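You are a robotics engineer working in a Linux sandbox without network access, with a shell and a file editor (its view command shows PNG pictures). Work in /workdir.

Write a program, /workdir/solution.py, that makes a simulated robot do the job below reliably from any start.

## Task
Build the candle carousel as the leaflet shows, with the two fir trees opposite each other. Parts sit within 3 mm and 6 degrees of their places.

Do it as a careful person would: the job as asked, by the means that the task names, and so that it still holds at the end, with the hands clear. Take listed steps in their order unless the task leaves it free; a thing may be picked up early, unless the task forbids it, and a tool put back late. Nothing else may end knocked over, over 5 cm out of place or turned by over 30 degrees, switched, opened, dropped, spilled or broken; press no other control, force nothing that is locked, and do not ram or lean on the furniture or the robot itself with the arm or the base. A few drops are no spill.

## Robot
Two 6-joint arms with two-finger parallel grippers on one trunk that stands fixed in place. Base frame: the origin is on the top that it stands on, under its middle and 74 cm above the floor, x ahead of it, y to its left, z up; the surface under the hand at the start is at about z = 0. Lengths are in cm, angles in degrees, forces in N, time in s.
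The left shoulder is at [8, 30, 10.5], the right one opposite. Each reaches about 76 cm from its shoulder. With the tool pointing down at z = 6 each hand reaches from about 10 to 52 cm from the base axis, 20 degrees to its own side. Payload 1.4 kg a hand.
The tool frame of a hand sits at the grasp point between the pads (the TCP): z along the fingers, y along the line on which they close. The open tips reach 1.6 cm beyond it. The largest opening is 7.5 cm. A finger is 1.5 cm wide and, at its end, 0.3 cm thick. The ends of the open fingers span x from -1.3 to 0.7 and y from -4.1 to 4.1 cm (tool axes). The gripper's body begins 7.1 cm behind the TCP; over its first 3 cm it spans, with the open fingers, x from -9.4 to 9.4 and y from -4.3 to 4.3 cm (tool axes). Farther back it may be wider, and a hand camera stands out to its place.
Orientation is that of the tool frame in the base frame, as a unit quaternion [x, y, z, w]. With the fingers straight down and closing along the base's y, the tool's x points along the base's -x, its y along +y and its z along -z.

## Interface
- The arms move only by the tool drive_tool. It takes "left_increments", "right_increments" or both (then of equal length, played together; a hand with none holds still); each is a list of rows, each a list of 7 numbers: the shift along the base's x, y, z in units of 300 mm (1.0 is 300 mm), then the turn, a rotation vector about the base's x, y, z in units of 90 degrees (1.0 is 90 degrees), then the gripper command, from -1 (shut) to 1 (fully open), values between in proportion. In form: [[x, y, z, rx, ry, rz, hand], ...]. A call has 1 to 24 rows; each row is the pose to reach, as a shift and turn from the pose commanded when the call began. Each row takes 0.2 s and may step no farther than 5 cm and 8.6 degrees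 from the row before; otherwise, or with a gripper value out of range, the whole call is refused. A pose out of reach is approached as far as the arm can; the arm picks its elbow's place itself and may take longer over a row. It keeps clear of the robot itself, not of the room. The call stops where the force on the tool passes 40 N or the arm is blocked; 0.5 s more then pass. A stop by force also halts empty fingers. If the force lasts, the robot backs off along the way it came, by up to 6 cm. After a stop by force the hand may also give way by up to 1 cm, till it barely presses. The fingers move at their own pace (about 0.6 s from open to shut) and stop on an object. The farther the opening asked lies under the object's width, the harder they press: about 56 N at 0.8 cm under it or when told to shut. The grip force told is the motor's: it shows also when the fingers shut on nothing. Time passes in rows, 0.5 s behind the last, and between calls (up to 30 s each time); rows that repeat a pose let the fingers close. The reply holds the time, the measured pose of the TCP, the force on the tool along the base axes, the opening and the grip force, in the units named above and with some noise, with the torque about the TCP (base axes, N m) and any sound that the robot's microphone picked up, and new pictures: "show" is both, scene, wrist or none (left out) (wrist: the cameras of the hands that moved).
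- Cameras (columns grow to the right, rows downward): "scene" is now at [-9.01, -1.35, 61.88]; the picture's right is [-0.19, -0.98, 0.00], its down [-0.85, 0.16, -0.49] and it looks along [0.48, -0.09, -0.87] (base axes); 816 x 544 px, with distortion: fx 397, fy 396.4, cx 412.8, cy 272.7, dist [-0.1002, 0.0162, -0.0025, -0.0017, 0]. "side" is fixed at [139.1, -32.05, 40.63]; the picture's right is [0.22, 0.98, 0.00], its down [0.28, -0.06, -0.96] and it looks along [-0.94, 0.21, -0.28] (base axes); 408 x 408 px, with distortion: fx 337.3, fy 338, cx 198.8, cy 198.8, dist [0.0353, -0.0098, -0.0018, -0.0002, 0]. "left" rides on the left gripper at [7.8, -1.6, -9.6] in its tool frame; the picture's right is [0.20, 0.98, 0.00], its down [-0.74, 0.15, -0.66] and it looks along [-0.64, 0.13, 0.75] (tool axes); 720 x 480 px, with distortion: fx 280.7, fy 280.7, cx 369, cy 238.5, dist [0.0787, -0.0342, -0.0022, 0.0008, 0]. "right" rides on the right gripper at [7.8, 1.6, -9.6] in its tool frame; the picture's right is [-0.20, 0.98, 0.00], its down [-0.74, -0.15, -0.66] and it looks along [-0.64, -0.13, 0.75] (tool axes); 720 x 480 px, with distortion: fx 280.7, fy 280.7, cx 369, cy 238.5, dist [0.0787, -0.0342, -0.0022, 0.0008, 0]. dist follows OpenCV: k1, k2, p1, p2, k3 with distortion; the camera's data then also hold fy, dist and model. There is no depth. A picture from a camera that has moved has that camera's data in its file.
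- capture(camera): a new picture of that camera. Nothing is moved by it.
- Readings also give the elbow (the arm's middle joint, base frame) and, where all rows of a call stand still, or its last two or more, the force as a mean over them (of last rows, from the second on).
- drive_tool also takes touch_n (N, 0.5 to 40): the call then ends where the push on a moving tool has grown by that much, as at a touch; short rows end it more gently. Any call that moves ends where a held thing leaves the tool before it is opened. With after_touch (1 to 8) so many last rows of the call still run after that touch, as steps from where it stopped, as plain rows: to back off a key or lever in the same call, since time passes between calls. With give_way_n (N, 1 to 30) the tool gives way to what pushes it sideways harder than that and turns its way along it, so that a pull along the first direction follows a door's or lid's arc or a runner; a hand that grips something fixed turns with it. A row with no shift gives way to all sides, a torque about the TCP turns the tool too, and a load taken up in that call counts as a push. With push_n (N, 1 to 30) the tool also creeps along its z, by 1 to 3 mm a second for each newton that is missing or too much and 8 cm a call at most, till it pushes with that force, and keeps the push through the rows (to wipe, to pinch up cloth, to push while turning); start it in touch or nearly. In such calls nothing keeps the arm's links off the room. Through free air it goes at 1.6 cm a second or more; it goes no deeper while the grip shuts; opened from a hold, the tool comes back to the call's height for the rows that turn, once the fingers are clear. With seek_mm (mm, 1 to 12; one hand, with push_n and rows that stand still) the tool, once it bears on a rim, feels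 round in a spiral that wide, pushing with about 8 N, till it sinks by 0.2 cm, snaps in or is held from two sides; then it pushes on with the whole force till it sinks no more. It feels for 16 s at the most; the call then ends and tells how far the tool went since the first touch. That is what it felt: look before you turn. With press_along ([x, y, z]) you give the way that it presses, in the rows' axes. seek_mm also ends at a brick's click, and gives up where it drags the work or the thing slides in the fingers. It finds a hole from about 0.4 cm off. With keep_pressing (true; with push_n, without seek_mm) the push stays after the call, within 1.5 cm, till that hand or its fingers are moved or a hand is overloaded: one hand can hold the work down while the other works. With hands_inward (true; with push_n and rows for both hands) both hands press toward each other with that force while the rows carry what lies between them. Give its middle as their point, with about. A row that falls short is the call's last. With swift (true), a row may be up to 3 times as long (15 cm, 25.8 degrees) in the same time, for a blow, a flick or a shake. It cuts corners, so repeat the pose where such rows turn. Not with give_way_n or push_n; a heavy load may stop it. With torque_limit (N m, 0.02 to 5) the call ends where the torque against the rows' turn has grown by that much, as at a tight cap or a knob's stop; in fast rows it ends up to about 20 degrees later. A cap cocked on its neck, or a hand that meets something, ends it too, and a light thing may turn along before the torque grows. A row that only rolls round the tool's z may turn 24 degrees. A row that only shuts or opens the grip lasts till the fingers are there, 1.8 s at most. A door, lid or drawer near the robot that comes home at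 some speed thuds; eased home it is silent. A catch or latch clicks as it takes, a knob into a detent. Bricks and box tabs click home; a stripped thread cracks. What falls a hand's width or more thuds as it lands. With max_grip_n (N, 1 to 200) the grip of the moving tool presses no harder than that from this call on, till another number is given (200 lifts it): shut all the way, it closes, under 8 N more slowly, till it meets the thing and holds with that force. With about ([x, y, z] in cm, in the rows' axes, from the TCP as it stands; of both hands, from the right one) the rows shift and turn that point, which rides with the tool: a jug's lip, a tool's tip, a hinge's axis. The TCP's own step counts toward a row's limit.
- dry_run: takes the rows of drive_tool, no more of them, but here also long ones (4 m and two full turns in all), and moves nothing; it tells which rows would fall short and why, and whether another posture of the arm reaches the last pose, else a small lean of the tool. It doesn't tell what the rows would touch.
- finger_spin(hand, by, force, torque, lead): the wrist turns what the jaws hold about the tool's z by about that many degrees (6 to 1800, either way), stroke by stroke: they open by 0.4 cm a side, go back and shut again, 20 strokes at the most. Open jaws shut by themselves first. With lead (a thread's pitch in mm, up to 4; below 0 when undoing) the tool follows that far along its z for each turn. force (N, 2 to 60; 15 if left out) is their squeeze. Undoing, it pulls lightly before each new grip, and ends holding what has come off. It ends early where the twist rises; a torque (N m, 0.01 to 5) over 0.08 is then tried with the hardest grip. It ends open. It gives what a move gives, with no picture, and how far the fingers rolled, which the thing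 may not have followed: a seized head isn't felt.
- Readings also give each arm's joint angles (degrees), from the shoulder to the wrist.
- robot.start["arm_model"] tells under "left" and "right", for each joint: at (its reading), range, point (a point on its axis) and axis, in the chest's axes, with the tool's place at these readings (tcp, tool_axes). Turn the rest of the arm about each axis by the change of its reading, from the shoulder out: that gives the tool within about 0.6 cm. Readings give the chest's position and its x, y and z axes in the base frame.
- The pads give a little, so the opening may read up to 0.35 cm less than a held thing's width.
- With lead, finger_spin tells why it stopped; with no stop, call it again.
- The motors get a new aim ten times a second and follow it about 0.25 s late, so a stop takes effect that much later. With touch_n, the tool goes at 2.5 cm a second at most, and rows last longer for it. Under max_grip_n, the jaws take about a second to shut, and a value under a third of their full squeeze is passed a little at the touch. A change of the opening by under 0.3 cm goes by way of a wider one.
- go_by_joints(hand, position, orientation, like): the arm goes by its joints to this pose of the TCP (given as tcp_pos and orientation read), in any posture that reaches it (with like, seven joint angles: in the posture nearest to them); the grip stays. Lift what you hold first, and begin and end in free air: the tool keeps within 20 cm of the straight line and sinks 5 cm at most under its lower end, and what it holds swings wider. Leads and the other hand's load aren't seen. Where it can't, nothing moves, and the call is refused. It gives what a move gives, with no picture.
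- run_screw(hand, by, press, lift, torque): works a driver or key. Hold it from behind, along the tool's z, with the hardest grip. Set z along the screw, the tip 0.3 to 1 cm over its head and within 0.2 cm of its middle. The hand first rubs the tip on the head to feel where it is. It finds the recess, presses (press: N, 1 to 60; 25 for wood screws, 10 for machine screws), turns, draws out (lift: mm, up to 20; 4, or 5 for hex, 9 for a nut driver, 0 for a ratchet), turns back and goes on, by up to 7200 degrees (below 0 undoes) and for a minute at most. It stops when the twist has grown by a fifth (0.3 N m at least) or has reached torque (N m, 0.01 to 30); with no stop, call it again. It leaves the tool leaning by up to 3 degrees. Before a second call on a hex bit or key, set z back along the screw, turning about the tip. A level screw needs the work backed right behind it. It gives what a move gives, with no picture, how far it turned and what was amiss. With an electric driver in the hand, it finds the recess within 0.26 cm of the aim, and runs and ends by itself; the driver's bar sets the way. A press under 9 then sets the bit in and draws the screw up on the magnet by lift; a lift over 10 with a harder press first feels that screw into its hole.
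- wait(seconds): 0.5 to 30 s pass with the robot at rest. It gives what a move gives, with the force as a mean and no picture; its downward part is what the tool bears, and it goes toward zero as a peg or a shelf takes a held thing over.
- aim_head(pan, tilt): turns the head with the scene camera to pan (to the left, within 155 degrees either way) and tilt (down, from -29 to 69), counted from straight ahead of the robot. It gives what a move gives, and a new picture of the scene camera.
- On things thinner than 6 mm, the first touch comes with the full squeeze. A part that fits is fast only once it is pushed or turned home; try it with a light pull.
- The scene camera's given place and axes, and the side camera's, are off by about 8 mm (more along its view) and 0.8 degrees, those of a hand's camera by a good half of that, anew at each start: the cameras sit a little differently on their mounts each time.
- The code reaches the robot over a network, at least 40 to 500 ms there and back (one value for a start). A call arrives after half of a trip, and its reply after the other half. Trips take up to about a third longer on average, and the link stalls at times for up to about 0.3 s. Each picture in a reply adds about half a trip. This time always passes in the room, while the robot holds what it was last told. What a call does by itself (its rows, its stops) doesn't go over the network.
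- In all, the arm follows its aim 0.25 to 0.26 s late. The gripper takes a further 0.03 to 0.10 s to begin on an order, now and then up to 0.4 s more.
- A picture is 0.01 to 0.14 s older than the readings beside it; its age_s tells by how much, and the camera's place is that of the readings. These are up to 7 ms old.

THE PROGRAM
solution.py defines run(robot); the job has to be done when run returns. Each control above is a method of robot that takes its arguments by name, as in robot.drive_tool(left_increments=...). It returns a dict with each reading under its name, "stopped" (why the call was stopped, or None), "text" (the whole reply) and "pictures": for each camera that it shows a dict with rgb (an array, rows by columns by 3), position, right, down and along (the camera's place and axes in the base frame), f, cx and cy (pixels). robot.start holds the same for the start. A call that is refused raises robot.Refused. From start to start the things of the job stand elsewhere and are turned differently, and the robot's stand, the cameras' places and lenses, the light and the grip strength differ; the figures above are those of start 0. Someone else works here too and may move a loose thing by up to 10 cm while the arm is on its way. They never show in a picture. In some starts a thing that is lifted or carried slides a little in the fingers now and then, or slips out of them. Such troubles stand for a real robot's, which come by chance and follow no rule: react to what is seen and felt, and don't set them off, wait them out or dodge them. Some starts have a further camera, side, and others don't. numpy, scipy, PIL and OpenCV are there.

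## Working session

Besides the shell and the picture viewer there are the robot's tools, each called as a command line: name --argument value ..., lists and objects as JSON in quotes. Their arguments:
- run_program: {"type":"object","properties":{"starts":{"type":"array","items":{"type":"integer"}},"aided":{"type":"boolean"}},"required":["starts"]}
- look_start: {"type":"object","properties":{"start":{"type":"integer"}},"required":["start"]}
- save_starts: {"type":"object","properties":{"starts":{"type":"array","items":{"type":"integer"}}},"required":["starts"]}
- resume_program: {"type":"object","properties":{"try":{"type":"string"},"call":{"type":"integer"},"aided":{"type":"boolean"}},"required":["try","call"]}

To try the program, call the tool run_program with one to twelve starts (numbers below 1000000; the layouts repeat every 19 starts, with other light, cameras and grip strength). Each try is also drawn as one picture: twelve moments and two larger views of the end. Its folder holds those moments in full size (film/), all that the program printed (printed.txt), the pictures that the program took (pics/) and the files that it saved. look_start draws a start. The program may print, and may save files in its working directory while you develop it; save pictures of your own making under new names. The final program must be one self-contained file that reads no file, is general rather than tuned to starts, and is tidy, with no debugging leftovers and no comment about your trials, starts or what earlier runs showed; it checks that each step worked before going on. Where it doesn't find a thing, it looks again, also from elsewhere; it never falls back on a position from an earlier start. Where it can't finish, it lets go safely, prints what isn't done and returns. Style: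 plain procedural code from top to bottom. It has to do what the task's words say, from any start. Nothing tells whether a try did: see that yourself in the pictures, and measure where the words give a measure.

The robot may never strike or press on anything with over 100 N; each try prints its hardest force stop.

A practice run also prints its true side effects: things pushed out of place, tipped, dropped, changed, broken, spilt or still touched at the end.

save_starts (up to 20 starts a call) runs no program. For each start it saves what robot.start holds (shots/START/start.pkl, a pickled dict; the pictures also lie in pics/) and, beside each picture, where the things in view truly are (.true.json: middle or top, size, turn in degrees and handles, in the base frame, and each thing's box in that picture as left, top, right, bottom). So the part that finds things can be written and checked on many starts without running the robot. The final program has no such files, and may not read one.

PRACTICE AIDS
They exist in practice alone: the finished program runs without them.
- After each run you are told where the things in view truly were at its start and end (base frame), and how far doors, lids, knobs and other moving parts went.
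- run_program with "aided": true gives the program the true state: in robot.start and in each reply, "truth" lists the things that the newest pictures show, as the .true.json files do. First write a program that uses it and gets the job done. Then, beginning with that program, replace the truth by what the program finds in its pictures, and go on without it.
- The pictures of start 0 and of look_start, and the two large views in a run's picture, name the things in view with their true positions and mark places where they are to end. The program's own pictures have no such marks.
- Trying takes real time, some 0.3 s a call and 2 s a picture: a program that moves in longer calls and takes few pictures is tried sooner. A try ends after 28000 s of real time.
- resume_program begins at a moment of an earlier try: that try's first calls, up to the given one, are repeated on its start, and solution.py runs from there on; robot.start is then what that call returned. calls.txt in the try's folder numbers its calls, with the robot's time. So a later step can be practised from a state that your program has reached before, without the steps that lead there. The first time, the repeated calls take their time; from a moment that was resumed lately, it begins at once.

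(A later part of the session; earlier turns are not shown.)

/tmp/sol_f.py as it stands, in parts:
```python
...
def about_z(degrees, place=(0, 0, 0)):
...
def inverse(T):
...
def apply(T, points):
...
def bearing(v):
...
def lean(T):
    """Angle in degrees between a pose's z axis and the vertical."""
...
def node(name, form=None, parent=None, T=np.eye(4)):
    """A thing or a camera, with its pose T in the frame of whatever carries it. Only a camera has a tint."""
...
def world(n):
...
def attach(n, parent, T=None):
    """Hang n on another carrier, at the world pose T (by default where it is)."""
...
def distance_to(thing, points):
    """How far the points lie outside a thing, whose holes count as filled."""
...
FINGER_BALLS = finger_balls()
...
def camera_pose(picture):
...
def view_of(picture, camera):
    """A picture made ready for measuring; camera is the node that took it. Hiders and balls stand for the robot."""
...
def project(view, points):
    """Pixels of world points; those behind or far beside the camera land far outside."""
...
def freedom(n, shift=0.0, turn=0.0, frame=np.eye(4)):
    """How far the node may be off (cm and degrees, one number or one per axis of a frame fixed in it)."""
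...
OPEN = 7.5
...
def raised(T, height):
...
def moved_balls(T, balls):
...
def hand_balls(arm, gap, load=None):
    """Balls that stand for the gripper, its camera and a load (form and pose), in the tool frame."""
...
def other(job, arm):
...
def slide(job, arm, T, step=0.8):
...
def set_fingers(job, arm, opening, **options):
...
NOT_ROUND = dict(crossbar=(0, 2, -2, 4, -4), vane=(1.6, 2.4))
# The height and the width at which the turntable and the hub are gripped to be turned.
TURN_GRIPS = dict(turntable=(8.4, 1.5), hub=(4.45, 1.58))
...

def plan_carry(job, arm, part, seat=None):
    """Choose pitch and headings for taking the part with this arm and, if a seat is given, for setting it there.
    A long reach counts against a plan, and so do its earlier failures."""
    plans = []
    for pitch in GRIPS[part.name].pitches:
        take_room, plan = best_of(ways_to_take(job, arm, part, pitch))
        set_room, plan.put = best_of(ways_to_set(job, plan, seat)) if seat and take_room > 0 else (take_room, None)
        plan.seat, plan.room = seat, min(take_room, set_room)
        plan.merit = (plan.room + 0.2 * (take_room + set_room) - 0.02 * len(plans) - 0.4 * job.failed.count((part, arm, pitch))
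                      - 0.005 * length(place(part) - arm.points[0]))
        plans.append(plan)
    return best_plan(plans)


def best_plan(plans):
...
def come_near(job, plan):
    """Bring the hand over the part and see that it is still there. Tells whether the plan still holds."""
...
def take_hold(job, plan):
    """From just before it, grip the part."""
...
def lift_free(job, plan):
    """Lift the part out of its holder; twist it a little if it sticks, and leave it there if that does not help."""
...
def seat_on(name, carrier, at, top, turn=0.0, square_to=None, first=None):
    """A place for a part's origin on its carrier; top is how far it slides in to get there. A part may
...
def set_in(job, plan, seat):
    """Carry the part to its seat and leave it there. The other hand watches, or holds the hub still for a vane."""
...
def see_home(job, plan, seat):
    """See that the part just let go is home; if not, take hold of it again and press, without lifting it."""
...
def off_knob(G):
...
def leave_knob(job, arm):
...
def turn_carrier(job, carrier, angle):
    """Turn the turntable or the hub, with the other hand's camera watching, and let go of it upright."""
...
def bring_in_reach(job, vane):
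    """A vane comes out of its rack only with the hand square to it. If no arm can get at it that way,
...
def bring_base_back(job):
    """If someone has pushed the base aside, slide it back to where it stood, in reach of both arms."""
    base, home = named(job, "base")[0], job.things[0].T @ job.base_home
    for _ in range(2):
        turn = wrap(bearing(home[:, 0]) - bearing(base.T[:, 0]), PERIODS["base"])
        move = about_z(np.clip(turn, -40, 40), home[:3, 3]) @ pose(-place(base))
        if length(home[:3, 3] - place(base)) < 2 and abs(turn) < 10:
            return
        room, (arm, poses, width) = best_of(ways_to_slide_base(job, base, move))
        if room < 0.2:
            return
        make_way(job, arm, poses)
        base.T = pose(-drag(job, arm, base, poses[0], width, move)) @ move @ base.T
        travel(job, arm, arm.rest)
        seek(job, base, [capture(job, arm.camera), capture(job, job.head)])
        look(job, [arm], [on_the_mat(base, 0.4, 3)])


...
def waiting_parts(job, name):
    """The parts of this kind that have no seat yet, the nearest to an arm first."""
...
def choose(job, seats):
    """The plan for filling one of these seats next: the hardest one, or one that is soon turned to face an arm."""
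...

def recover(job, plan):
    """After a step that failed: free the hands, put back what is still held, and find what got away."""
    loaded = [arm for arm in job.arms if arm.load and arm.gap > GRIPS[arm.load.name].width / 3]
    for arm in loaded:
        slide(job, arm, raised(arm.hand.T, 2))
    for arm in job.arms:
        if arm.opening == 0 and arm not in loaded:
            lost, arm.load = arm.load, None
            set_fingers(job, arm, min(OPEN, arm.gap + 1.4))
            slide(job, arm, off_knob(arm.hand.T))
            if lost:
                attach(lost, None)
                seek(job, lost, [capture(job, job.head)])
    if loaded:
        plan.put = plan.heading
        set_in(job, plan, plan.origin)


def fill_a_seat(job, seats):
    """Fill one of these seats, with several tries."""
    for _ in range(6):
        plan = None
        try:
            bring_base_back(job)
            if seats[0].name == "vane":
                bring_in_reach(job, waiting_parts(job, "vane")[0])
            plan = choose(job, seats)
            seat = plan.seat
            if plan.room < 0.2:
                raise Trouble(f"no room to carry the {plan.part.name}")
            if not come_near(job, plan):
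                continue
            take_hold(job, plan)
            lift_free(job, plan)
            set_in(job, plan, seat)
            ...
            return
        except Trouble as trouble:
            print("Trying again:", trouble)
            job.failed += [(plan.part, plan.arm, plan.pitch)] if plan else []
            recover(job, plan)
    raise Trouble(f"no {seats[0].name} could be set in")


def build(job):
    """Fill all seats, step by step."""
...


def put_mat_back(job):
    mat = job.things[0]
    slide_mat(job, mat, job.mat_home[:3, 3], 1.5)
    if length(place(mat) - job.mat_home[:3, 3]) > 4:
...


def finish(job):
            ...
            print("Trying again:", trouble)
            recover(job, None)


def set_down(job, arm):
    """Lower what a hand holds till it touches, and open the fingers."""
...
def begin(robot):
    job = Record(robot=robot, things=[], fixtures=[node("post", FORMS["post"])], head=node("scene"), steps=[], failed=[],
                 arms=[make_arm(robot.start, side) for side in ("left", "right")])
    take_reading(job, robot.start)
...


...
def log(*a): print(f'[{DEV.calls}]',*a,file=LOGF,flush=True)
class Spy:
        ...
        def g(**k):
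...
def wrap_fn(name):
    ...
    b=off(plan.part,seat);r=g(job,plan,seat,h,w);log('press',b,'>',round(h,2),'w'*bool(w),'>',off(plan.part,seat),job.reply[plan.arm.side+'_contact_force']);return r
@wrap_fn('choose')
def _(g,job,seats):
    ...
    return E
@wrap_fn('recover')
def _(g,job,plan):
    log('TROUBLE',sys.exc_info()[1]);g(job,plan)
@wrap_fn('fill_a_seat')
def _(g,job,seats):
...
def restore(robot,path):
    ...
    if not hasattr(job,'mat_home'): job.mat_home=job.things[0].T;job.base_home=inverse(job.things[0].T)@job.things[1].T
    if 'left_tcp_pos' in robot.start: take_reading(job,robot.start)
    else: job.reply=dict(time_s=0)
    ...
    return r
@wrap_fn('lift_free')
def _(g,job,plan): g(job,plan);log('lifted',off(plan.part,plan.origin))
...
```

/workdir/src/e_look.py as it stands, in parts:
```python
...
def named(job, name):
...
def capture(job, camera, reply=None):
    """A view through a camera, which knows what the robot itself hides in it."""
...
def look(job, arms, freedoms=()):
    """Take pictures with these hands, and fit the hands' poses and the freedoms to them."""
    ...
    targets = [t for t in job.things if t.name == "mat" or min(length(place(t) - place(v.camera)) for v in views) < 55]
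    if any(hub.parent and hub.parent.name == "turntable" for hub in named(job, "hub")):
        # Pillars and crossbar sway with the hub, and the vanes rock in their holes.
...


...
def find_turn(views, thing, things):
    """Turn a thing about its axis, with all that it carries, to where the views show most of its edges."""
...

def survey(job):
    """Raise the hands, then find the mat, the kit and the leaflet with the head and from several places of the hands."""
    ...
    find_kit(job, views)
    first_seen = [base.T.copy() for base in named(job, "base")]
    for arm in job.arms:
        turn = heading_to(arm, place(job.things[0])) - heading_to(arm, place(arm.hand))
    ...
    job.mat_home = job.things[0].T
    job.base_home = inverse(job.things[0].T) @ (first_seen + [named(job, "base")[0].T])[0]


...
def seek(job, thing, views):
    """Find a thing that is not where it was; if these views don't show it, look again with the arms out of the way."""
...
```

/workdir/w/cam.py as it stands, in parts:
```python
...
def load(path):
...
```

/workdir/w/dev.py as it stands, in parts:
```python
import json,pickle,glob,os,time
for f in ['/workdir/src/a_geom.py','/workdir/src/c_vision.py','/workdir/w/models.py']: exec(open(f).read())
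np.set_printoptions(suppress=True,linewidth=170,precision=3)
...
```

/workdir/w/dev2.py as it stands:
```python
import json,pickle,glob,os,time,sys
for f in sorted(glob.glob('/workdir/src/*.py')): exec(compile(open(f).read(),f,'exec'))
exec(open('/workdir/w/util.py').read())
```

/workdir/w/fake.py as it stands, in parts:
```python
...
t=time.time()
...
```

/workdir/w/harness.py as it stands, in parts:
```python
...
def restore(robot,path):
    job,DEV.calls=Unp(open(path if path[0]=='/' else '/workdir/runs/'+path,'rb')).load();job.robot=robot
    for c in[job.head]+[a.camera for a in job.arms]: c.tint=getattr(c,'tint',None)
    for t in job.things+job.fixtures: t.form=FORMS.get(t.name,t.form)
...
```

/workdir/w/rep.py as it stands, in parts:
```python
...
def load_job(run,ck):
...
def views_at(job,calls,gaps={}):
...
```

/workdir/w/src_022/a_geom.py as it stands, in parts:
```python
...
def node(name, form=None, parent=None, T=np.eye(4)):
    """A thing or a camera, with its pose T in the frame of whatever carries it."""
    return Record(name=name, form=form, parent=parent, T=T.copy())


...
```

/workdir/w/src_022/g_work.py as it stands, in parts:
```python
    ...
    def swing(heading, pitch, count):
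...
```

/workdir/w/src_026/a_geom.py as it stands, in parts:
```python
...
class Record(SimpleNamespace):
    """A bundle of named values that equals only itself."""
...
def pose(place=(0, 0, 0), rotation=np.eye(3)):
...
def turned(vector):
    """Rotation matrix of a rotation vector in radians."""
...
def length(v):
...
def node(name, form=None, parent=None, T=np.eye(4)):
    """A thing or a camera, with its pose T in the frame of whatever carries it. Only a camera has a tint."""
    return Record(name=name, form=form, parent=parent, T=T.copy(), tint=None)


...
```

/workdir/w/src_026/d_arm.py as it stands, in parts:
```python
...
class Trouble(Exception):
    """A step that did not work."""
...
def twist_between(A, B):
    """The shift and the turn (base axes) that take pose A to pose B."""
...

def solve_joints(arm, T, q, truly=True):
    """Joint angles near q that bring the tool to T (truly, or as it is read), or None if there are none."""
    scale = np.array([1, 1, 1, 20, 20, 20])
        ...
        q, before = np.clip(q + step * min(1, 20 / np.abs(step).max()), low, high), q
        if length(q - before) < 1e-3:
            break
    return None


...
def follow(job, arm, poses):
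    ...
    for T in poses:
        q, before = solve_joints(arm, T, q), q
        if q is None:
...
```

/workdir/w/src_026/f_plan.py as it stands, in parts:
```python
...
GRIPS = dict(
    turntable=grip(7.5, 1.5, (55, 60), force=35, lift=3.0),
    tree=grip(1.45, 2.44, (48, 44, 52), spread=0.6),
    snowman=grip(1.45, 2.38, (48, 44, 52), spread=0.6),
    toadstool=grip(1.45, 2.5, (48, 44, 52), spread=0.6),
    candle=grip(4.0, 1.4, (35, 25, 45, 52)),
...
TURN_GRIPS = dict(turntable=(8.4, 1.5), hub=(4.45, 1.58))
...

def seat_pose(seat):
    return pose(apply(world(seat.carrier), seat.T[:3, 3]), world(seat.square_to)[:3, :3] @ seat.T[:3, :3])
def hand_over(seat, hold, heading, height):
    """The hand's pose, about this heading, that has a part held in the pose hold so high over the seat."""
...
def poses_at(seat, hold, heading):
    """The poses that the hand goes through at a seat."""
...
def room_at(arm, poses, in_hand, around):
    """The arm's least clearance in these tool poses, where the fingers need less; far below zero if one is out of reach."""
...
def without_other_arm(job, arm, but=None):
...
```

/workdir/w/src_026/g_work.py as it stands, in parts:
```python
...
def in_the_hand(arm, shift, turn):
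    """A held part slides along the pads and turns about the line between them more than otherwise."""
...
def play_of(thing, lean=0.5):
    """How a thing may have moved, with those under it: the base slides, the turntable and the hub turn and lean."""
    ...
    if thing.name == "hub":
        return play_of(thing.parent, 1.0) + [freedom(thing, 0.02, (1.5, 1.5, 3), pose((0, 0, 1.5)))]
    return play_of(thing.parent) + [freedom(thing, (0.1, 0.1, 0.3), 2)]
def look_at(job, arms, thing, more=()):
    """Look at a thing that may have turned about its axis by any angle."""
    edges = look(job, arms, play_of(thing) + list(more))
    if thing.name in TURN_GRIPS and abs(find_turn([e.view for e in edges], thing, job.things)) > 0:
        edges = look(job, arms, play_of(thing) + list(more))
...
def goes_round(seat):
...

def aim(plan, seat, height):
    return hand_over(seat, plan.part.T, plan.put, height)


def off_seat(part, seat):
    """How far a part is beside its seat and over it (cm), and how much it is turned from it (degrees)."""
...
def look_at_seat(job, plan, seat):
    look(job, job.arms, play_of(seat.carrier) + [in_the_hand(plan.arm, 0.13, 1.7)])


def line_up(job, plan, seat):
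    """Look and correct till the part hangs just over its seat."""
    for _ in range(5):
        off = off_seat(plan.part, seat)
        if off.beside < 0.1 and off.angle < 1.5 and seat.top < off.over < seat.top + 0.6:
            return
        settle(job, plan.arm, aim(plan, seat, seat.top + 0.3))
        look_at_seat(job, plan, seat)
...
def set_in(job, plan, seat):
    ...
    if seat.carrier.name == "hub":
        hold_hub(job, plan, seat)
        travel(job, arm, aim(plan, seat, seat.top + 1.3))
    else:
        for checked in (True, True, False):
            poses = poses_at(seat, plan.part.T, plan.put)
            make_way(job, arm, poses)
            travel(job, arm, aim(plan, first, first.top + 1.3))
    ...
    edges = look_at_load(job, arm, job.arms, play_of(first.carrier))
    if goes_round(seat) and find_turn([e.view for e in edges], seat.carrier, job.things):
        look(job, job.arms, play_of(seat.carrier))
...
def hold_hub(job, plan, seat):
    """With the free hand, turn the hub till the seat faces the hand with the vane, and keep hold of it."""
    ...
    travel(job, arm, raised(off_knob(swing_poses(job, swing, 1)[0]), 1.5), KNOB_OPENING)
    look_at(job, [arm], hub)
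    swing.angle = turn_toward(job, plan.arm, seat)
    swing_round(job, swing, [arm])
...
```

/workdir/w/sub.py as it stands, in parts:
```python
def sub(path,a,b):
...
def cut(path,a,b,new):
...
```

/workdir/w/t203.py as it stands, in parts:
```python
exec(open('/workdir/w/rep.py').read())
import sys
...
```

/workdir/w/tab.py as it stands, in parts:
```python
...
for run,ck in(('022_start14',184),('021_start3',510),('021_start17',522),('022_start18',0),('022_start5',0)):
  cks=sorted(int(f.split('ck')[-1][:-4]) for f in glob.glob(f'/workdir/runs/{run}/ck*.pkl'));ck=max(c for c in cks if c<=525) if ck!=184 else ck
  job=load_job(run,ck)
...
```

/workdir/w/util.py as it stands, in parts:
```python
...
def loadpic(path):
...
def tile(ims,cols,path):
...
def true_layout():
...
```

View /workdir/w/a.png

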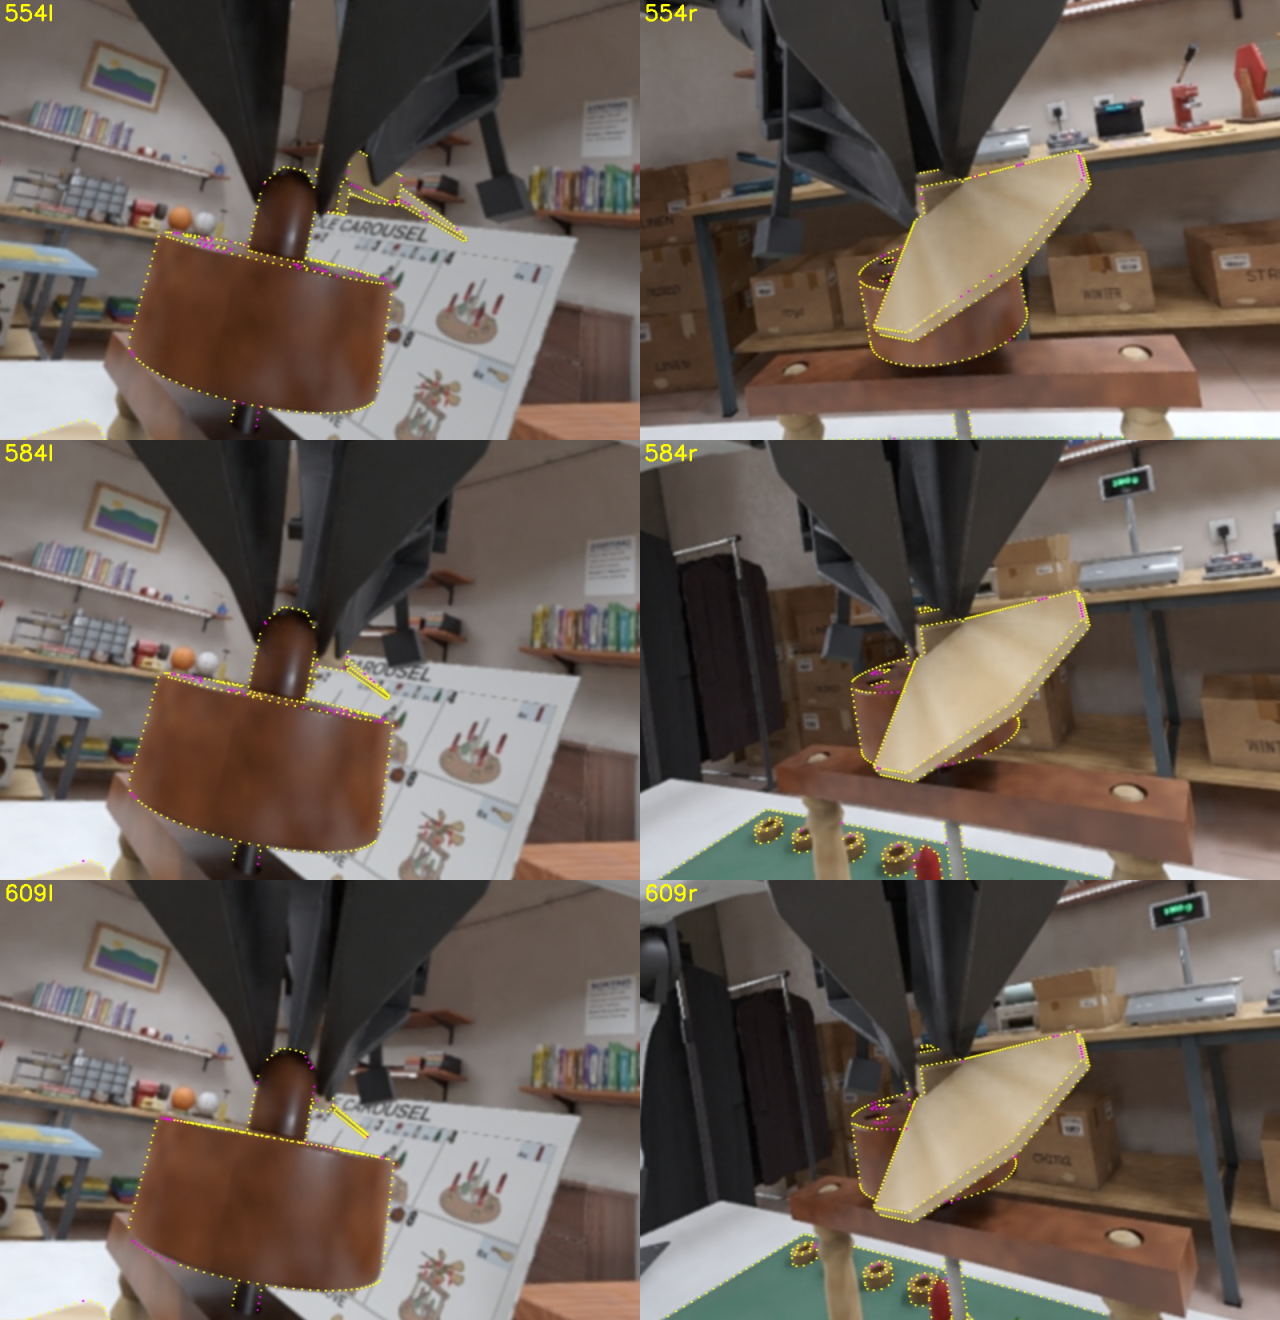

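```bash
cd /workdir; for r in 023_start14 024_start14; do grep -A4 SWUNG runs/$r/log.txt | grep 'SWUNG\|look_at_load .*hub' | cut -c1-130; done | head -24; grep -B0 -A6 'SITS hub' runs/026_start308/log.txt | cut -c1-200 | grep -v found; ls runs/026_start308/film; ls runs/026_start308/pics | grep scene.png | tail -3
```

```text
[324] SWUNG hub left -39 [ 0.01 -0.21] [ 0.13 -0.02] true sway hub [-0.1  0. ] bar [0. 0.]
[327]   look_at_load hub[ 0.01 -0.04  0.  ]1.3 s0.62/134 vane[ 0.    0.01 -0.02]0.5 s0.65/270
[373] SWUNG hub left -59 [-0.3  -0.39] [-0.   -0.12] true sway hub [0.  0.1] bar [0. 0.]
[376]   look_at_load hub[ 0.02 -0.03 -0.02]1.1 s0.61/131 vane[ 0.01  0.02 -0.03]0.4 s0.68/223
[432] SWUNG hub left -62 [ 0.02 -0.15] [-0.03 -0.13] true sway hub [-0.1  0.1] bar [0. 0.]
[435]   look_at_load hub[-0.03 -0.05 -0.  ]1.6 s0.46/120 vane[ 0.01 -0.   -0.  ]0.1 s0.63/224
[487] SWUNG hub left -64 [-0.03  0.24] [ 0.25 -0.11] true sway hub [-0.4  0.3] bar [-0.2  0.2]
[490]   look_at_load hub[-0.02 -0.05  0.01]1.4 s0.42/118 vane[ 0.01  0.04 -0.01]0.7 s0.58/254
[531] SITS hub b0.03 z-0.01 a0.3 <[41.1, -9.9, 21.1] 121 t0 [18.6, 23.5]> t 822.2 real 1701
[531] CHECKPOINT
[531] PLAN vane [ 55.7 -22.8] right pitch 48 turn 0 at 1.6 put 0 room 0.71 seat [ 40.3 -11.8]
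[533] check [(np.float64(0.58), 248, 'base'), (np.float64(0.62), 22, 'vane')]
[534]   look_at vane[ 0.18 -0.1   0.  ]1.3 s0.63/86
00_0s.png
01_40s.png
02_90s.png
03_153s.png
04_221s.png
05_335s.png
06_483s.png
07_541s.png
08_641s.png
09_713s.png
10_809s.png
11_938s.png
531_scene.png
545_scene.png
564_scene.png
```

```bash
cd /workdir; export OMP_NUM_THREADS=1; python3 - <<'E'
exec(open('/workdir/w/rep.py').read())
run='026_start308';job=load_job(run,531);hub=named(job,'hub')[0];print('model yaw at 531',bearing(world(hub)[:,0]),'lean',lean(world(hub)),'base',bearing(job.things[1].T[:,0]))
ims=[]
for c in (531,530,533,544,546):
    f=job.P[c];p=loadpic(f);v=view_of(p,node('c',None,None,camera_pose(p)));px=project(v,apply(world(hub),(0,0,2.5))[None])[0].astype(int);r=45 if 'scene' in f else 110
    if 'scene' not in f: px=np.array([360,130]) if c>540 else np.clip(px,r,[720-r,480-r])
    a=cv2.imread(f)[px[1]-r:px[1]+r,px[0]-r:px[0]+r];a=a if 'scene' in f else a[::-1,::-1]
    a=cv2.resize((255*(a/255)**.7).astype(np.uint8),(330,330),interpolation=cv2.INTER_CUBIC);cv2.putText(a,str(c)+f[-9:-4],(3,14),0,.5,(0,255,255));ims.append(a)
ims.append(cv2.resize(cv2.imread(f'runs/{run}/film/11_938s.png'),(330,330)))
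tile(ims,3,'w/a.png')
E
```

```text
model yaw at 531 1.3126184343793716 lean 0.42293441902373735 base -45.3394053863182
```

View /workdir/w/a.png

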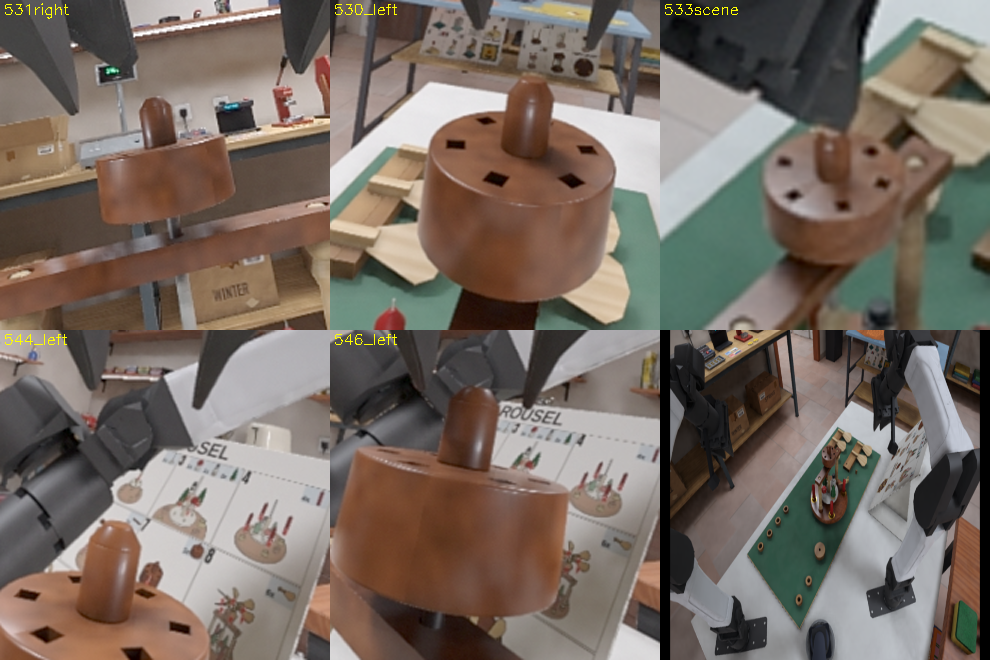

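```bash
cd /workdir; export OMP_NUM_THREADS=1; cat > w/t1.py <<'E'
exec(open('/workdir/w/rep.py').read())
for run,ck,calls in(('026_start203',None,(92,95,100,105,109)),('026_start308',111,None),('026_start1',56,None)):
    ck=ck or sorted(int(os.path.basename(f)[2:-4]) for f in glob.glob(f'runs/{run}/ck*.pkl'))[1]
    job=load_job(run,ck);tt=named(job,'turntable')[0]
    if not calls:
        L=[l for l in open(f'runs/{run}/log.txt') if 'look_at_seat left' in l or 'look_at left' in l];calls=[c for c in(int(l[1:l.index(']')])-1 for l in L) if ck+12<c<ck+50 and 'left' in job.P.get(c,'')]
    for c in calls:
        V,A=views_at(job,[c],dict(left=2.1));arm=A[0];T=arm.hand.T;B=hand_balls(arm,2.1);f=2*len(FINGER_BALLS)
        tip=apply(inverse(T),apply(world(tt),(0,0,17.1)));ax=inverse(T)[:3,:3]@world(tt)[:3,2]
        d=lambda B:(distance_to(tt,moved_balls(T,B)[:,:3])-B[:,3]).min()
        print(run,c,'pitch',round(np.degrees(np.arccos(-T[2,2])),1),'palm',round(d(B[f:]),2),'tip in tool',tip.round(1),'axis',ax.round(2))
E
python3 w/t1.py
```

```text
026_start203 92 pitch 38.3 palm -0.14 tip in tool [-9.7  0.3 -6.9] axis [-0.62 -0.01 -0.78]
026_start203 95 pitch 36.8 palm -0.53 tip in tool [-9.4  0.6 -7.4] axis [-0.6 -0.  -0.8]
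026_start203 100 pitch 34.2 palm -1.04 tip in tool [-8.9  0.8 -7.6] axis [-0.56  0.01 -0.83]
026_start203 105 pitch 32.7 palm -1.23 tip in tool [-8.4  0.8 -7.8] axis [-0.54  0.02 -0.84]
026_start203 109 pitch 31.8 palm -0.99 tip in tool [-8.   0.7 -7.9] axis [-0.53  0.02 -0.85]
026_start308 132 pitch 39.7 palm 0.38 tip in tool [-10.1  -1.   -6.6] axis [-0.63 -0.01 -0.77]
026_start308 136 pitch 38.9 palm -0.0 tip in tool [-10.4  -1.   -7.6] axis [-0.62 -0.02 -0.78]
026_start308 147 pitch 50.5 palm 19.17 tip in tool [-17.1  -2.6  11.3] axis [-0.75 -0.05 -0.66]
026_start308 159 pitch 50.5 palm 19.18 tip in tool [-17.2  -2.5  11.3] axis [-0.75 -0.05 -0.66]
026_start1 77 pitch 42.8 palm 0.58 tip in tool [-10.2   1.   -6.3] axis [-0.68 -0.   -0.73]
026_start1 81 pitch 42.8 palm 0.59 tip in tool [-10.9   1.1  -7.1] axis [-0.68  0.   -0.73]
026_start1 91 pitch 47.0 palm 13.69 tip in tool [-14.4  -2.1   6.5] axis [-0.73  0.01 -0.68]
026_start1 103 pitch 46.9 palm 13.66 tip in tool [-14.4  -2.    6.5] axis [-0.73  0.01 -0.68]
```

```bash
cd /workdir; export OMP_NUM_THREADS=1; python3 - <<'E'
exec(open('/workdir/w/sub.py').read())
# hub's turn
sub('src/g_work.py',"freedom(thing, 0.02, (1.5, 1.5, 3), pose((0, 0, 1.5)))]","freedom(thing, 0.02, (1.5, 1.5, 3 * thing.turn_shows), pose((0, 0, 1.5)))]")
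sub('src/g_work.py',"if thing.name in TURN_GRIPS and abs(find_turn([e.view for e in edges], thing, job.things)) > 0:",
 "if thing.name in TURN_GRIPS and thing.turn_shows and find_turn([e.view for e in edges], thing, job.things):")
sub('src/g_work.py',"if goes_round(seat) and find_turn(","if goes_round(seat) and seat.carrier.turn_shows and find_turn(")
sub('src/g_work.py','''    look_at(job, [arm], hub)
    swing.angle''','''    hub.turn_shows = True
    look_at(job, [arm], hub)
    # From nearer by, the cameras see the hub's holes only edge-on: then it takes a vane to show how it is turned.
    hub.turn_shows = any(thing.parent is hub for thing in job.things)
    swing.angle''')
sub('src/a_geom.py','''    """A thing or a camera, with its pose T in the frame of whatever carries it. Only a camera has a tint."""
    return Record(name=name, form=form, parent=parent, T=T.copy(), tint=None)''','''    """A thing or a camera, with its pose T in the frame of whatever carries it."""
    return Record(name=name, form=form, parent=parent, T=T.copy(), turn_shows=True, tint=None)''')
sub('w/harness.py',"    for c in[job.head]+","    for t in job.things: t.turn_shows=getattr(t,'turn_shows',True)\n    for c in[job.head]+")
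sub('w/rep.py',"    for c in[job.head]+","    for t in job.things: t.turn_shows=getattr(t,'turn_shows',True)\n    for c in[job.head]+")
# pitch limits
sub('src/g_work.py','''def aim(plan, seat, height):
    return hand_over(seat, plan.part.T, plan.put, height)
''','''def limit_pitch(job, plan, seat):
    """Parts tip a little between the pads. Find the range of pitch in which the hand has room to make up for that."""
    in_hand, around = hand_balls(plan.arm, GRIPS[plan.part.name].opening), without_other_arm(job, plan.arm)
    roomy = [pitch for pitch in plan.pitch + np.arange(-18, 19, 1.5)
             if room_at(plan.arm, poses_at(seat, upright_at(plan.part.T, pitch), plan.put), in_hand, around) > 0.35]
    plan.pitches = (min(roomy), max(roomy)) if roomy else (plan.pitch, plan.pitch)


def hold_of(plan):
    """How the part lies in the hand, but for the lean that the hand has no room to make up for."""
    return upright_at(plan.part.T, np.clip(pitch_of(inverse(plan.part.T)), *plan.pitches))


def aim(plan, seat, height):
    return hand_over(seat, hold_of(plan), plan.put, height)
''')
sub('src/f_plan.py','''def seat_pose(seat):''','''def pitch_of(T):
    return bearing([-T[2, 2], -T[2, 0]])


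def upright_at(hold, pitch):
    """A part's pose in the hand, tipped about its origin so that the part is upright when the hand has this pitch."""
    return pose(hold[:3, 3], turned([0, np.radians(pitch - pitch_of(inverse(hold))), 0]) @ hold[:3, :3])


def seat_pose(seat):''')
sub('src/g_work.py','''    look(job, job.arms, play_of(seat.carrier) + [in_the_hand(plan.arm, 0.13, 1.7)])
''','''    look(job, job.arms, play_of(seat.carrier) + [in_the_hand(plan.arm, 0.13, 1.7)])
    if np.degrees(length(plan.arm.last_miss[3:])) > 2:
        raise Trouble("something gives way to the hand")
''')
sub('src/g_work.py','''        off = off_seat(plan.part, seat)
        if off.beside < 0.1 and off.angle < 1.5 and seat.top < off.over < seat.top + 0.6:
            return
''','''        if seat.carrier.name != "mat" and lean(inverse(hold_of(plan)) @ plan.part.T) > 9:
            raise Trouble(f"the {plan.part.name} has tipped in the fingers")
        off, askew = off_seat(plan.part, seat), twist_between(plan.arm.hand.T, aim(plan, seat, 0))[3:]
        if off.beside < 0.1 and np.degrees(length(askew)) < 1.5 and seat.top < off.over < seat.top + 0.6:
            return
''')
sub('src/g_work.py','''        hold_hub(job, plan, seat)
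        travel''','''        hold_hub(job, plan, seat)
        limit_pitch(job, plan, seat)
        travel''')
sub('src/g_work.py','''            poses = poses_at(seat, plan.part.T, plan.put)
''','''            limit_pitch(job, plan, seat)
            poses = poses_at(seat, hold_of(plan), plan.put)
''')
# tolerant follow
sub('src/d_arm.py','''def solve_joints(arm, T, q, truly=True):
    """Joint angles near q that bring the tool to T (truly, or as it is read), or None if there are none."""''','''def solve_joints(arm, T, q, truly=True, within=0.003):
    """Joint angles near q that bring the tool to T (truly, or as it is read), or None if none come within so many cm."""''')
sub('src/d_arm.py','''        if length(q - before) < 1e-3:
            break
    return None
''','''        if length(q - before) < 1e-3:
            break
    return q if length(miss) < within else None
''')
sub('src/d_arm.py',"q, before = solve_joints(arm, T, q), q","q, before = solve_joints(arm, T, q, within=1.5), q")
E
sed -n '/^def lean/,/^$/p;/^def bearing/,/^$/p;/^def distance_to/,/^$/p;/^def outline/,/^$/p;/^def attach/,/^$/p' src/a_geom.py; cat w/fake.py; cat w/xf.py
```

```text
def bearing(v):
    return np.degrees(np.arctan2(v[1], v[0]))

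def lean(T):
    """Angle in degrees between a pose's z axis and the vertical."""
    return np.degrees(np.arccos(np.clip(T[2, 2], -1, 1)))

def attach(n, parent, T=None):
    """Hang n on another carrier, at the world pose T (by default where it is)."""
    T = world(n) if T is None else T
    n.parent, n.T = parent, T if parent is None else inverse(world(parent)) @ T

def outline(form, eye, step):
    """Samples of a shape's creases and silhouette as seen from eye: points, tangents, outward normals."""
    x, y, r0, z0, r1, z1 = form.bands[:, :6].T
    out = unit(np.c_[z1 - z0, r0 - r1])
    cosine = (out[:, 0] * r0 + out[:, 1] * (z0 - eye[2])) / (out[:, 0] * np.hypot(eye[0] - x, eye[1] - y) + 1e-9)
    lines = [form.lines]
    for side in (-1, 1):
        angle = np.arctan2(eye[1] - y, eye[0] - x) + side * np.arccos(np.clip(cosine, -1, 1))
        c, s = np.cos(angle), np.sin(angle)
        lines.append(np.c_[x + r0 * c, y + r0 * s, z0, x + r1 * c, y + r1 * s, z1,
                           out[:, 0] * c, out[:, 0] * s, out[:, 1]][(np.abs(cosine) < 1) & (out[:, 0] > 0)])
    lines = np.vstack(lines)
    way = lines[:, 3:6] - lines[:, :3]
    i, share = spread(np.round(length(way) / step).astype(int))
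    j, angle = spread(np.round(2 * np.pi * form.rings[:, 2] / step).astype(int))
    ring, c, s = form.rings[j].T, np.cos(2 * np.pi * angle), np.sin(2 * np.pi * angle)
    return (np.r_[lines[i, :3] + share[:, None] * way[i], np.c_[ring[0] + ring[2] * c, ring[1] + ring[2] * s, ring[3]]],
            np.r_[unit(way)[i], np.c_[-s, c, 0 * c]],
            np.r_[lines[i, 6:], np.c_[ring[4] * c, ring[4] * s, ring[5]]])

def distance_to(thing, points):
    """How far the points lie outside a thing, whose holes count as filled."""
    form, p = thing.form, apply(inverse(world(thing)), points)
    x, y, r0, z0, r1, z1 = form.bands[:, :6].T
    beside = np.hypot(p[:, :1] - x, p[:, 1:2] - y) - np.maximum(r0, r1)
    beyond = np.maximum(np.minimum(z0, z1) - p[:, 2:], p[:, 2:] - np.maximum(z0, z1))
    apart = [np.where((beside > 0) & (beyond > 0), np.hypot(beside, beyond), np.maximum(beside, beyond))]
    apart += [(p @ planes[:, :3].T + planes[:, 3]).max(1, keepdims=True) for planes, _ in form.blocks]
    return np.hstack(apart).min(1)
# smoke test: ideal arms, pictures are blank so every fit stays where it is.  usage: python3 w/fake.py START
import sys,os,pickle,time,numpy as np
st=int(sys.argv[1]);d=f'/tmp/fake_start{st}';os.makedirs(d,exist_ok=True);os.chdir(d)
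for f in os.listdir('.'): os.remove(f)
G={};exec(compile(open(os.environ.get('SOL','/workdir/solution.py')).read(),'solution.py','exec'),G);globals().update({k:v for k,v in G.items() if not k.startswith('__')})
class Fake:
    class Refused(Exception): pass
    def __init__(s):
        s.start=pickle.load(open('/workdir/shots/1/start.pkl','rb'));s.r=dict(s.start);s.rows=0;s.width=1.3;s.calls=0;s.pics=0
        s.arm={k:make_arm(s.start,k) for k in('left','right')};s.cmd={k:read_pose(s.start,k) for k in s.arm}
    def drive_tool(s,**k):
        s.calls+=1;n=0
        for side,a in s.arm.items():
            rows=k.get(side+'_increments')
            if not rows: continue
            assert 1<=len(rows)<=24;P=s.cmd[side];n=len(rows)
            for r in rows:
                T=twisted(s.cmd[side],np.array(r[:6])*np.repeat([30,np.pi/2],3));t=twist_between(P,T);P=T
                assert length(t[:3])<=5 and np.degrees(length(t[3:]))<=8.6 and -1<=r[6]<=1,(t,r)
                q=solve_joints(a,T,a.q,truly=False);assert q is not None;a.q=q
            s.cmd[side]=T;s.r[side+'_tcp_pos']=list(T[:3,3]);s.r[side+'_orientation']=list(Rotation.from_matrix(T[:3,:3]).as_quat())
            s.r[side+'_joint angles']=list(np.insert(a.q,2,0));s.r[side+'_finger_gap']=max((r[6]+1)*3.75,s.width)
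        s.rows+=n;s.r['text']='';return dict(s.r)
    def capture(s,camera):
        s.pics+=1;p=dict(s.start['pictures'][camera]);p['rgb']=p['rgb']*0+100;return dict(pictures={camera:p},text='')
    def wait(s,seconds): return dict(s.r)
r=Fake()
if len(sys.argv)>2:
    ck=Unp(open('/workdir/runs/'+sys.argv[2],'rb')).load()[0]
    for a in ck.arms: r.arm[a.side].q=a.q;r.cmd[a.side]=a.command;r.drive_tool(**{a.side+'_increments':[[0]*6+[1]]})
    r.start=dict(r.r)
t=time.time()
try: G['run'](r)
finally: print('calls',r.calls,'rows',r.rows,'pics',r.pics,'cpu',round(time.time()-t))
@wrap_fn('press')
def _(g,job,plan,seat,h,w=0): return g(job,plan,seat,max(h,0.05),w)
@wrap_fn('take_hold')
def _(g,job,plan): job.robot._r.width=GRIPS[plan.part.name].width-.1;g(job,plan)
@wrap_fn('close_on')
def _(g,job,arm,n,w,f): job.robot._r.width=w-.1;g(job,arm,n,w,f)
@wrap_fn('feel_in')
def _(g,job,plan,seat): pass
@wrap_fn('seek')
def _(g,*a): pass
@wrap_fn('watch')
def _(g,job,arm,spot,poses,*a):
    g(job,arm,spot,poses,*a);log('WATCH',arm.side,(place(arm.camera)-spot).round(0))
FRICTION[:]=0;PLAY[:]=0
def run_(robot):
    global check_places,is_missing,find_turn,support,look
    job=begin(robot);job.things=true_layout();job.fixtures.append(node('leaflet',FORMS['leaflet'],None,about_z(45,(50,-41,0))))
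    check_places=lambda job:[];is_missing=lambda *a:False;find_turn=lambda *a:0;support=lambda *a:(1,99);look=lambda job,arms,f=():[Record(view=None)]
    b=[float(x) for x in os.environ.get('BASE','41,-9.9,135').split(',')];job.things[1].T=about_z(b[2],(b[0],b[1],.7))
    job.head.T=camera_pose(robot.start['pictures']['scene'])
    for arm in job.arms:
        arm.rest=tool_pose(place(arm.hand)*[1,1,0]+[0,0,REST_HEIGHT],heading_to(arm,place(arm.hand)),35);slide(job,arm,arm.rest,step=2)
        for k in range(4): learn_errors(arm,arm.q,arm.hand.T,Record(basis=np.eye(6)*.01,doubt=np.eye(6)))
    job.steps=steps_of(job);job.mat_home=job.things[0].T;job.base_home=inverse(job.things[0].T)@true_layout()[1].T;build(job);finish(job)
@wrap_fn('drag')
def _(g,job,arm,thing,G,w,move): job.robot._r.width=w-.1;return g(job,arm,thing,G,w,move)
_move_mat=move_mat
def move_mat(job,shift,view=None): _move_mat(job,shift)
```

```bash
cd /workdir; export OMP_NUM_THREADS=1; python3 - <<'E'
exec(open('/workdir/w/sub.py').read())
sub('src/e_look.py','''    first_seen = [base.T.copy() for base in named(job, "base")]
''','''    note_homes(job)
''')
sub('src/e_look.py','''    job.base_home = inverse(job.things[0].T) @ (first_seen + [named(job, "base")[0].T])[0]
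''','''    note_homes(job)
''')
sub('src/e_look.py','''def survey(job):''','''def note_homes(job):
    """Remember where on the mat each thing stood when it was first seen."""
    for thing in job.things[1:]:
        job.homes.setdefault(thing, inverse(job.things[0].T) @ thing.T)


def survey(job):''')
sub('src/g_work.py','''    base, home = named(job, "base")[0], job.things[0].T @ job.base_home
''','''    base = named(job, "base")[0]
    home = job.things[0].T @ job.homes[base]
''')
sub('src/h_main.py','steps=[], failed=[],\n','homes={}, steps=[], failed=[],\n')
sub('src/f_plan.py','def plan_carry(job, arm, part, seat=None):','def plan_carry(job, arm, part, seat=None, more_pitches=()):')
sub('src/f_plan.py','for pitch in GRIPS[part.name].pitches:','for pitch in GRIPS[part.name].pitches + more_pitches:')
sub('src/f_plan.py','''# The height and the width at which''','''# The parts that stand on the bare mat, without a holder.
LOOSE = ("tree", "snowman", "toadstool", "crossbar", "hub")
# The height and the width at which''')
cut('src/h_main.py','def recover(job, plan):','def build(job):','''def plan_tidying(job):
    """A plan for putting a loose part that has been moved back in its place, with the hand as steep as need be."""
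    mat = job.things[0]
    for part, home in job.homes.items():
        seat = seat_on(part.name, mat, home[:3, 3], 1.0, bearing(home[:, 0]))
        if part.name in LOOSE and part.parent is None and (off_seat(part, seat).beside > 1.2 or off_seat(part, seat).angle > 10):
            plan = best_plan(plan_carry(job, arm, part, seat, (30, 20, 10, 0)) for arm in job.arms)
            if plan.room > 0.2:
                return plan
    return None


def recover(job, plan):
    """After a step that failed: free the hands, put back what is still held, and find what got away."""
    loaded = [arm for arm in job.arms if arm.load and arm.gap > GRIPS[arm.load.name].width / 3]
    for arm in loaded:
        slide(job, arm, raised(arm.hand.T, 2))
    for arm in job.arms:
        if arm.opening == 0 and arm not in loaded:
            lost, arm.load = arm.load, None
            set_fingers(job, arm, min(OPEN, arm.gap + 1.4))
            slide(job, arm, off_knob(arm.hand.T))
            if lost:
                attach(lost, None)
                seek(job, lost, [capture(job, job.head)])
    if loaded:
        plan.put = plan.heading
        set_in(job, plan, plan.origin)


def next_plan(job, seats):
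    """The plan for one of these seats or, if something that has been moved leaves no room for that, for putting that back."""
    bring_base_back(job)
    if seats[0].name == "vane":
        bring_in_reach(job, waiting_parts(job, "vane")[0])
    plan = choose(job, seats)
    if plan.room < 0.45:
        plan = plan_tidying(job) or plan
    if plan.room < 0.2:
        raise Trouble(f"no room to carry the {plan.part.name}")
    return plan


def carry_out(job, plan):
    """Take the part to the plan's seat, unless it is no longer where the plan has it."""
    if not come_near(job, plan):
        return
    take_hold(job, plan)
    lift_free(job, plan)
    set_in(job, plan, plan.seat)
    if plan.seat.carrier.name != "mat":
        if not see_home(job, plan, plan.seat):
            print(f"The {plan.part.name} does not sit quite right.")
        plan.seat.part = plan.part
    if plan.part.name == "vane":
        leave_knob(job, other(job, plan.arm))


def fill_a_seat(job, seats):
    """Fill one of these seats, with several tries."""
    plan = None
    for _ in range(8):
        try:
            recover(job, plan)
            if any(seat.part for seat in seats):
                return
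            plan = next_plan(job, seats)
            carry_out(job, plan)
        except Trouble as trouble:
            print("Trying again:", trouble)
            job.failed += [(plan.part, plan.arm, plan.pitch)] if plan else []
    if not any(seat.part for seat in seats):
        raise Trouble(f"no {seats[0].name} could be set in")


''')
sub('src/h_main.py','''        try:
            put_mat_back(job)
            turn_carrier(job, named(job, "hub")[0], 0)''','''        try:
            recover(job, None)
            put_mat_back(job)
            turn_carrier(job, named(job, "hub")[0], 0)''')
sub('src/h_main.py','''            print("Trying again:", trouble)
            recover(job, None)
''','''            print("Trying again:", trouble)
''')
sub('src/h_main.py','"""After a step that failed: free the hands, put back what is still held, and find what got away."""','"""If a step has failed midway: free the hands, put back what is still held, and find what got away."""')
# harness
sub('w/harness.py','''@wrap_fn('recover')
def _(g,job,plan):
    log('TROUBLE',sys.exc_info()[1]);g(job,plan)
''','''_print=print
def print(*a,**k):
    if 'file' not in k: log('TROUBLE' if sys.exc_info()[1] else 'PRINT',*a,[f.name for f in __import__('traceback').extract_tb(sys.exc_info()[2]) if f.name!='_'][-4:])
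    _print(*a,**k)
''')
sub('w/harness.py',"@wrap_fn('choose')","@wrap_fn('next_plan')")
sub('w/harness.py',"    if 'left_tcp_pos' in robot.start","    if not hasattr(job,'homes'): job.homes={job.things[1]:job.base_home};note_homes(job)\n    if 'left_tcp_pos' in robot.start")
sub('w/harness.py',"@wrap_fn('lift_free')","""@wrap_fn('limit_pitch')
def _(g,job,plan,seat): g(job,plan,seat);log('pitches',plan.pitches,'upright at',round(pitch_of(inverse(plan.part.T)),1))
@wrap_fn('lift_free')""")
sub('w/xf.py',"job.base_home=inverse(job.things[0].T)@true_layout()[1].T;build(job)","""note_homes(job);job.homes[job.things[1]]=inverse(job.things[0].T)@true_layout()[1].T
    if os.environ.get('MOVE'): n,x,y,a=os.environ['MOVE'].split(',');named(job,n)[0].T=about_z(float(a),(float(x),float(y),.7))
    build(job)""")
E
grep -n "^class Record" -A5 src/a_geom.py; ./mk w/xf.py; cp solution.py /tmp/sol_f.py; (MOVE=crossbar,19.1,7.6,135 SOL=/tmp/sol_f.py timeout 500 python3 w/fake.py 1 2>&1 | tail -5); grep 'TROUBLE\|CRASH\|PLAN\|pitches' /tmp/fake_start1/log.txt | sed 's/np.float64//g' | cut -c1-130; grep -c SITS /tmp/fake_start1/log.txt
```

```text
12:class Record(SimpleNamespace):
13-    """A bundle of named values that equals only itself."""
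14-    __eq__, __ne__, __hash__ = object.__eq__, object.__ne__, object.__hash__
15-
16-
17-# ---------------------------------------------------------------- poses
calls 382 rows 2677 pics 2 cpu 79
[2] PLAN turntable [23.3 -2.8] right pitch 55 turn 0 at 0.0 put 30 room 1.6 seat [41.  -9.9]
[8] pitches ((37.0), (73.0)) upright at 55.0
[18] PLAN tree [31.5 11. ] left pitch 44 turn 0 at 0.0 put -38 room 1.2 seat [38.3 -8.5]
[23] pitches ((41.0), (62.0)) upright at 44.0
[42] PLAN snowman [27.6 14.8] right pitch 48 turn 36 at 0.0 put 30 room 1.48 seat [ 38.3 -11.4]
[49] pitches ((42.0), (66.0)) upright at 48.0
[67] PLAN tree [35.4  7.1] right pitch 48 turn 12 at 0.0 put 30 room 1.51 seat [ 38.3 -11.4]
[73] pitches ((42.0), (66.0)) upright at 48.0
[92] PLAN toadstool [23.7 18.7] right pitch 48 turn 48 at 0.0 put 30 room 1.44 seat [ 38.3 -11.4]
[100] pitches ((42.0), (66.0)) upright at 48.0
[109] PLAN candle [29. 24.] left pitch 45 turn 36 at 0.0 put -79 room 1.48 seat [48.6 -9.9]
[114] pitches ((40.5), (63.0)) upright at 45.0
[124] PLAN candle [32.9 20.2] left pitch 45 turn 0 at 0.0 put -30 room 1.53 seat [ 41.  -17.5]
[130] pitches ((39.0), (55.5)) upright at 45.0
[142] PLAN candle [36.8 16.3] left pitch 35 turn 0 at 0.0 put -55 room 1.6 seat [33.4 -9.9]
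[148] pitches ((17.0), (53.0)) upright at 35.0
[156] PLAN candle [40.7 12.4] left pitch 35 turn 0 at 0.0 put -43 room 1.6 seat [41.  -2.3]
[161] pitches ((17.0), (53.0)) upright at 35.0
[170] PLAN pillar [15.6  2.8] right pitch 35 turn 0 at 0.0 put 33 room 1.58 seat [ 45.8 -14.7]
[175] pitches ((17.0), (53.0)) upright at 35.0
[185] PLAN pillar [11.3  7.1] left pitch 35 turn 0 at 0.0 put -49 room 1.6 seat [36.2 -5.1]
[191] pitches ((24.5), (53.0)) upright at 35.0
[201] PLAN crossbar [19.1  7.6] left pitch 40 turn 0 at 0.0 put -45 room 0.52 seat [41.  -9.9]
[208] pitches ((40.0), (58.0)) upright at 40.0
[221] PLAN hub [59.  -7.4] left pitch 52 turn -12 at 0.0 put -49 room 1.56 seat [41.  -9.9]
[226] pitches ((46.0), (70.0)) upright at 52.0
[234] PLAN vane [ 55.6 -22.9] right pitch 48 turn 0 at 1.6 put 0 room 0.66 seat [ 40.4 -12. ]
[244] pitches ((36.0), (66.0)) upright at 48.0
[253] PLAN vane [ 60.5 -27.9] right pitch 50 turn 0 at 1.6 put 0 room 0.68 seat [ 42.4 -11.7]
[263] pitches ((36.5), (68.0)) upright at 50.0
[284] PLAN vane [ 59.5 -27.5] right pitch 48 turn 0 at 1.6 put 0 room 0.66 seat [36.4 -6.4]
[295] pitches ((31.5), (66.0)) upright at 48.0
[304] PLAN vane [59.8 -7.4] right pitch 48 turn 0 at 1.6 put 0 room 0.66 seat [36.5 -6.2]
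[314] pitches ((31.5), (66.0)) upright at 48.0
[323] PLAN vane [ 64.7 -12.3] right pitch 48 turn 0 at 1.6 put 0 room 0.66 seat [36.5 -6.2]
[333] pitches ((31.5), (66.0)) upright at 48.0
[342] PLAN vane [ 69.7 -17.3] right pitch 48 turn 0 at 1.6 put 0 room 0.66 seat [36.5 -6.2]
[352] pitches ((31.5), (66.0)) upright at 48.0
19
```

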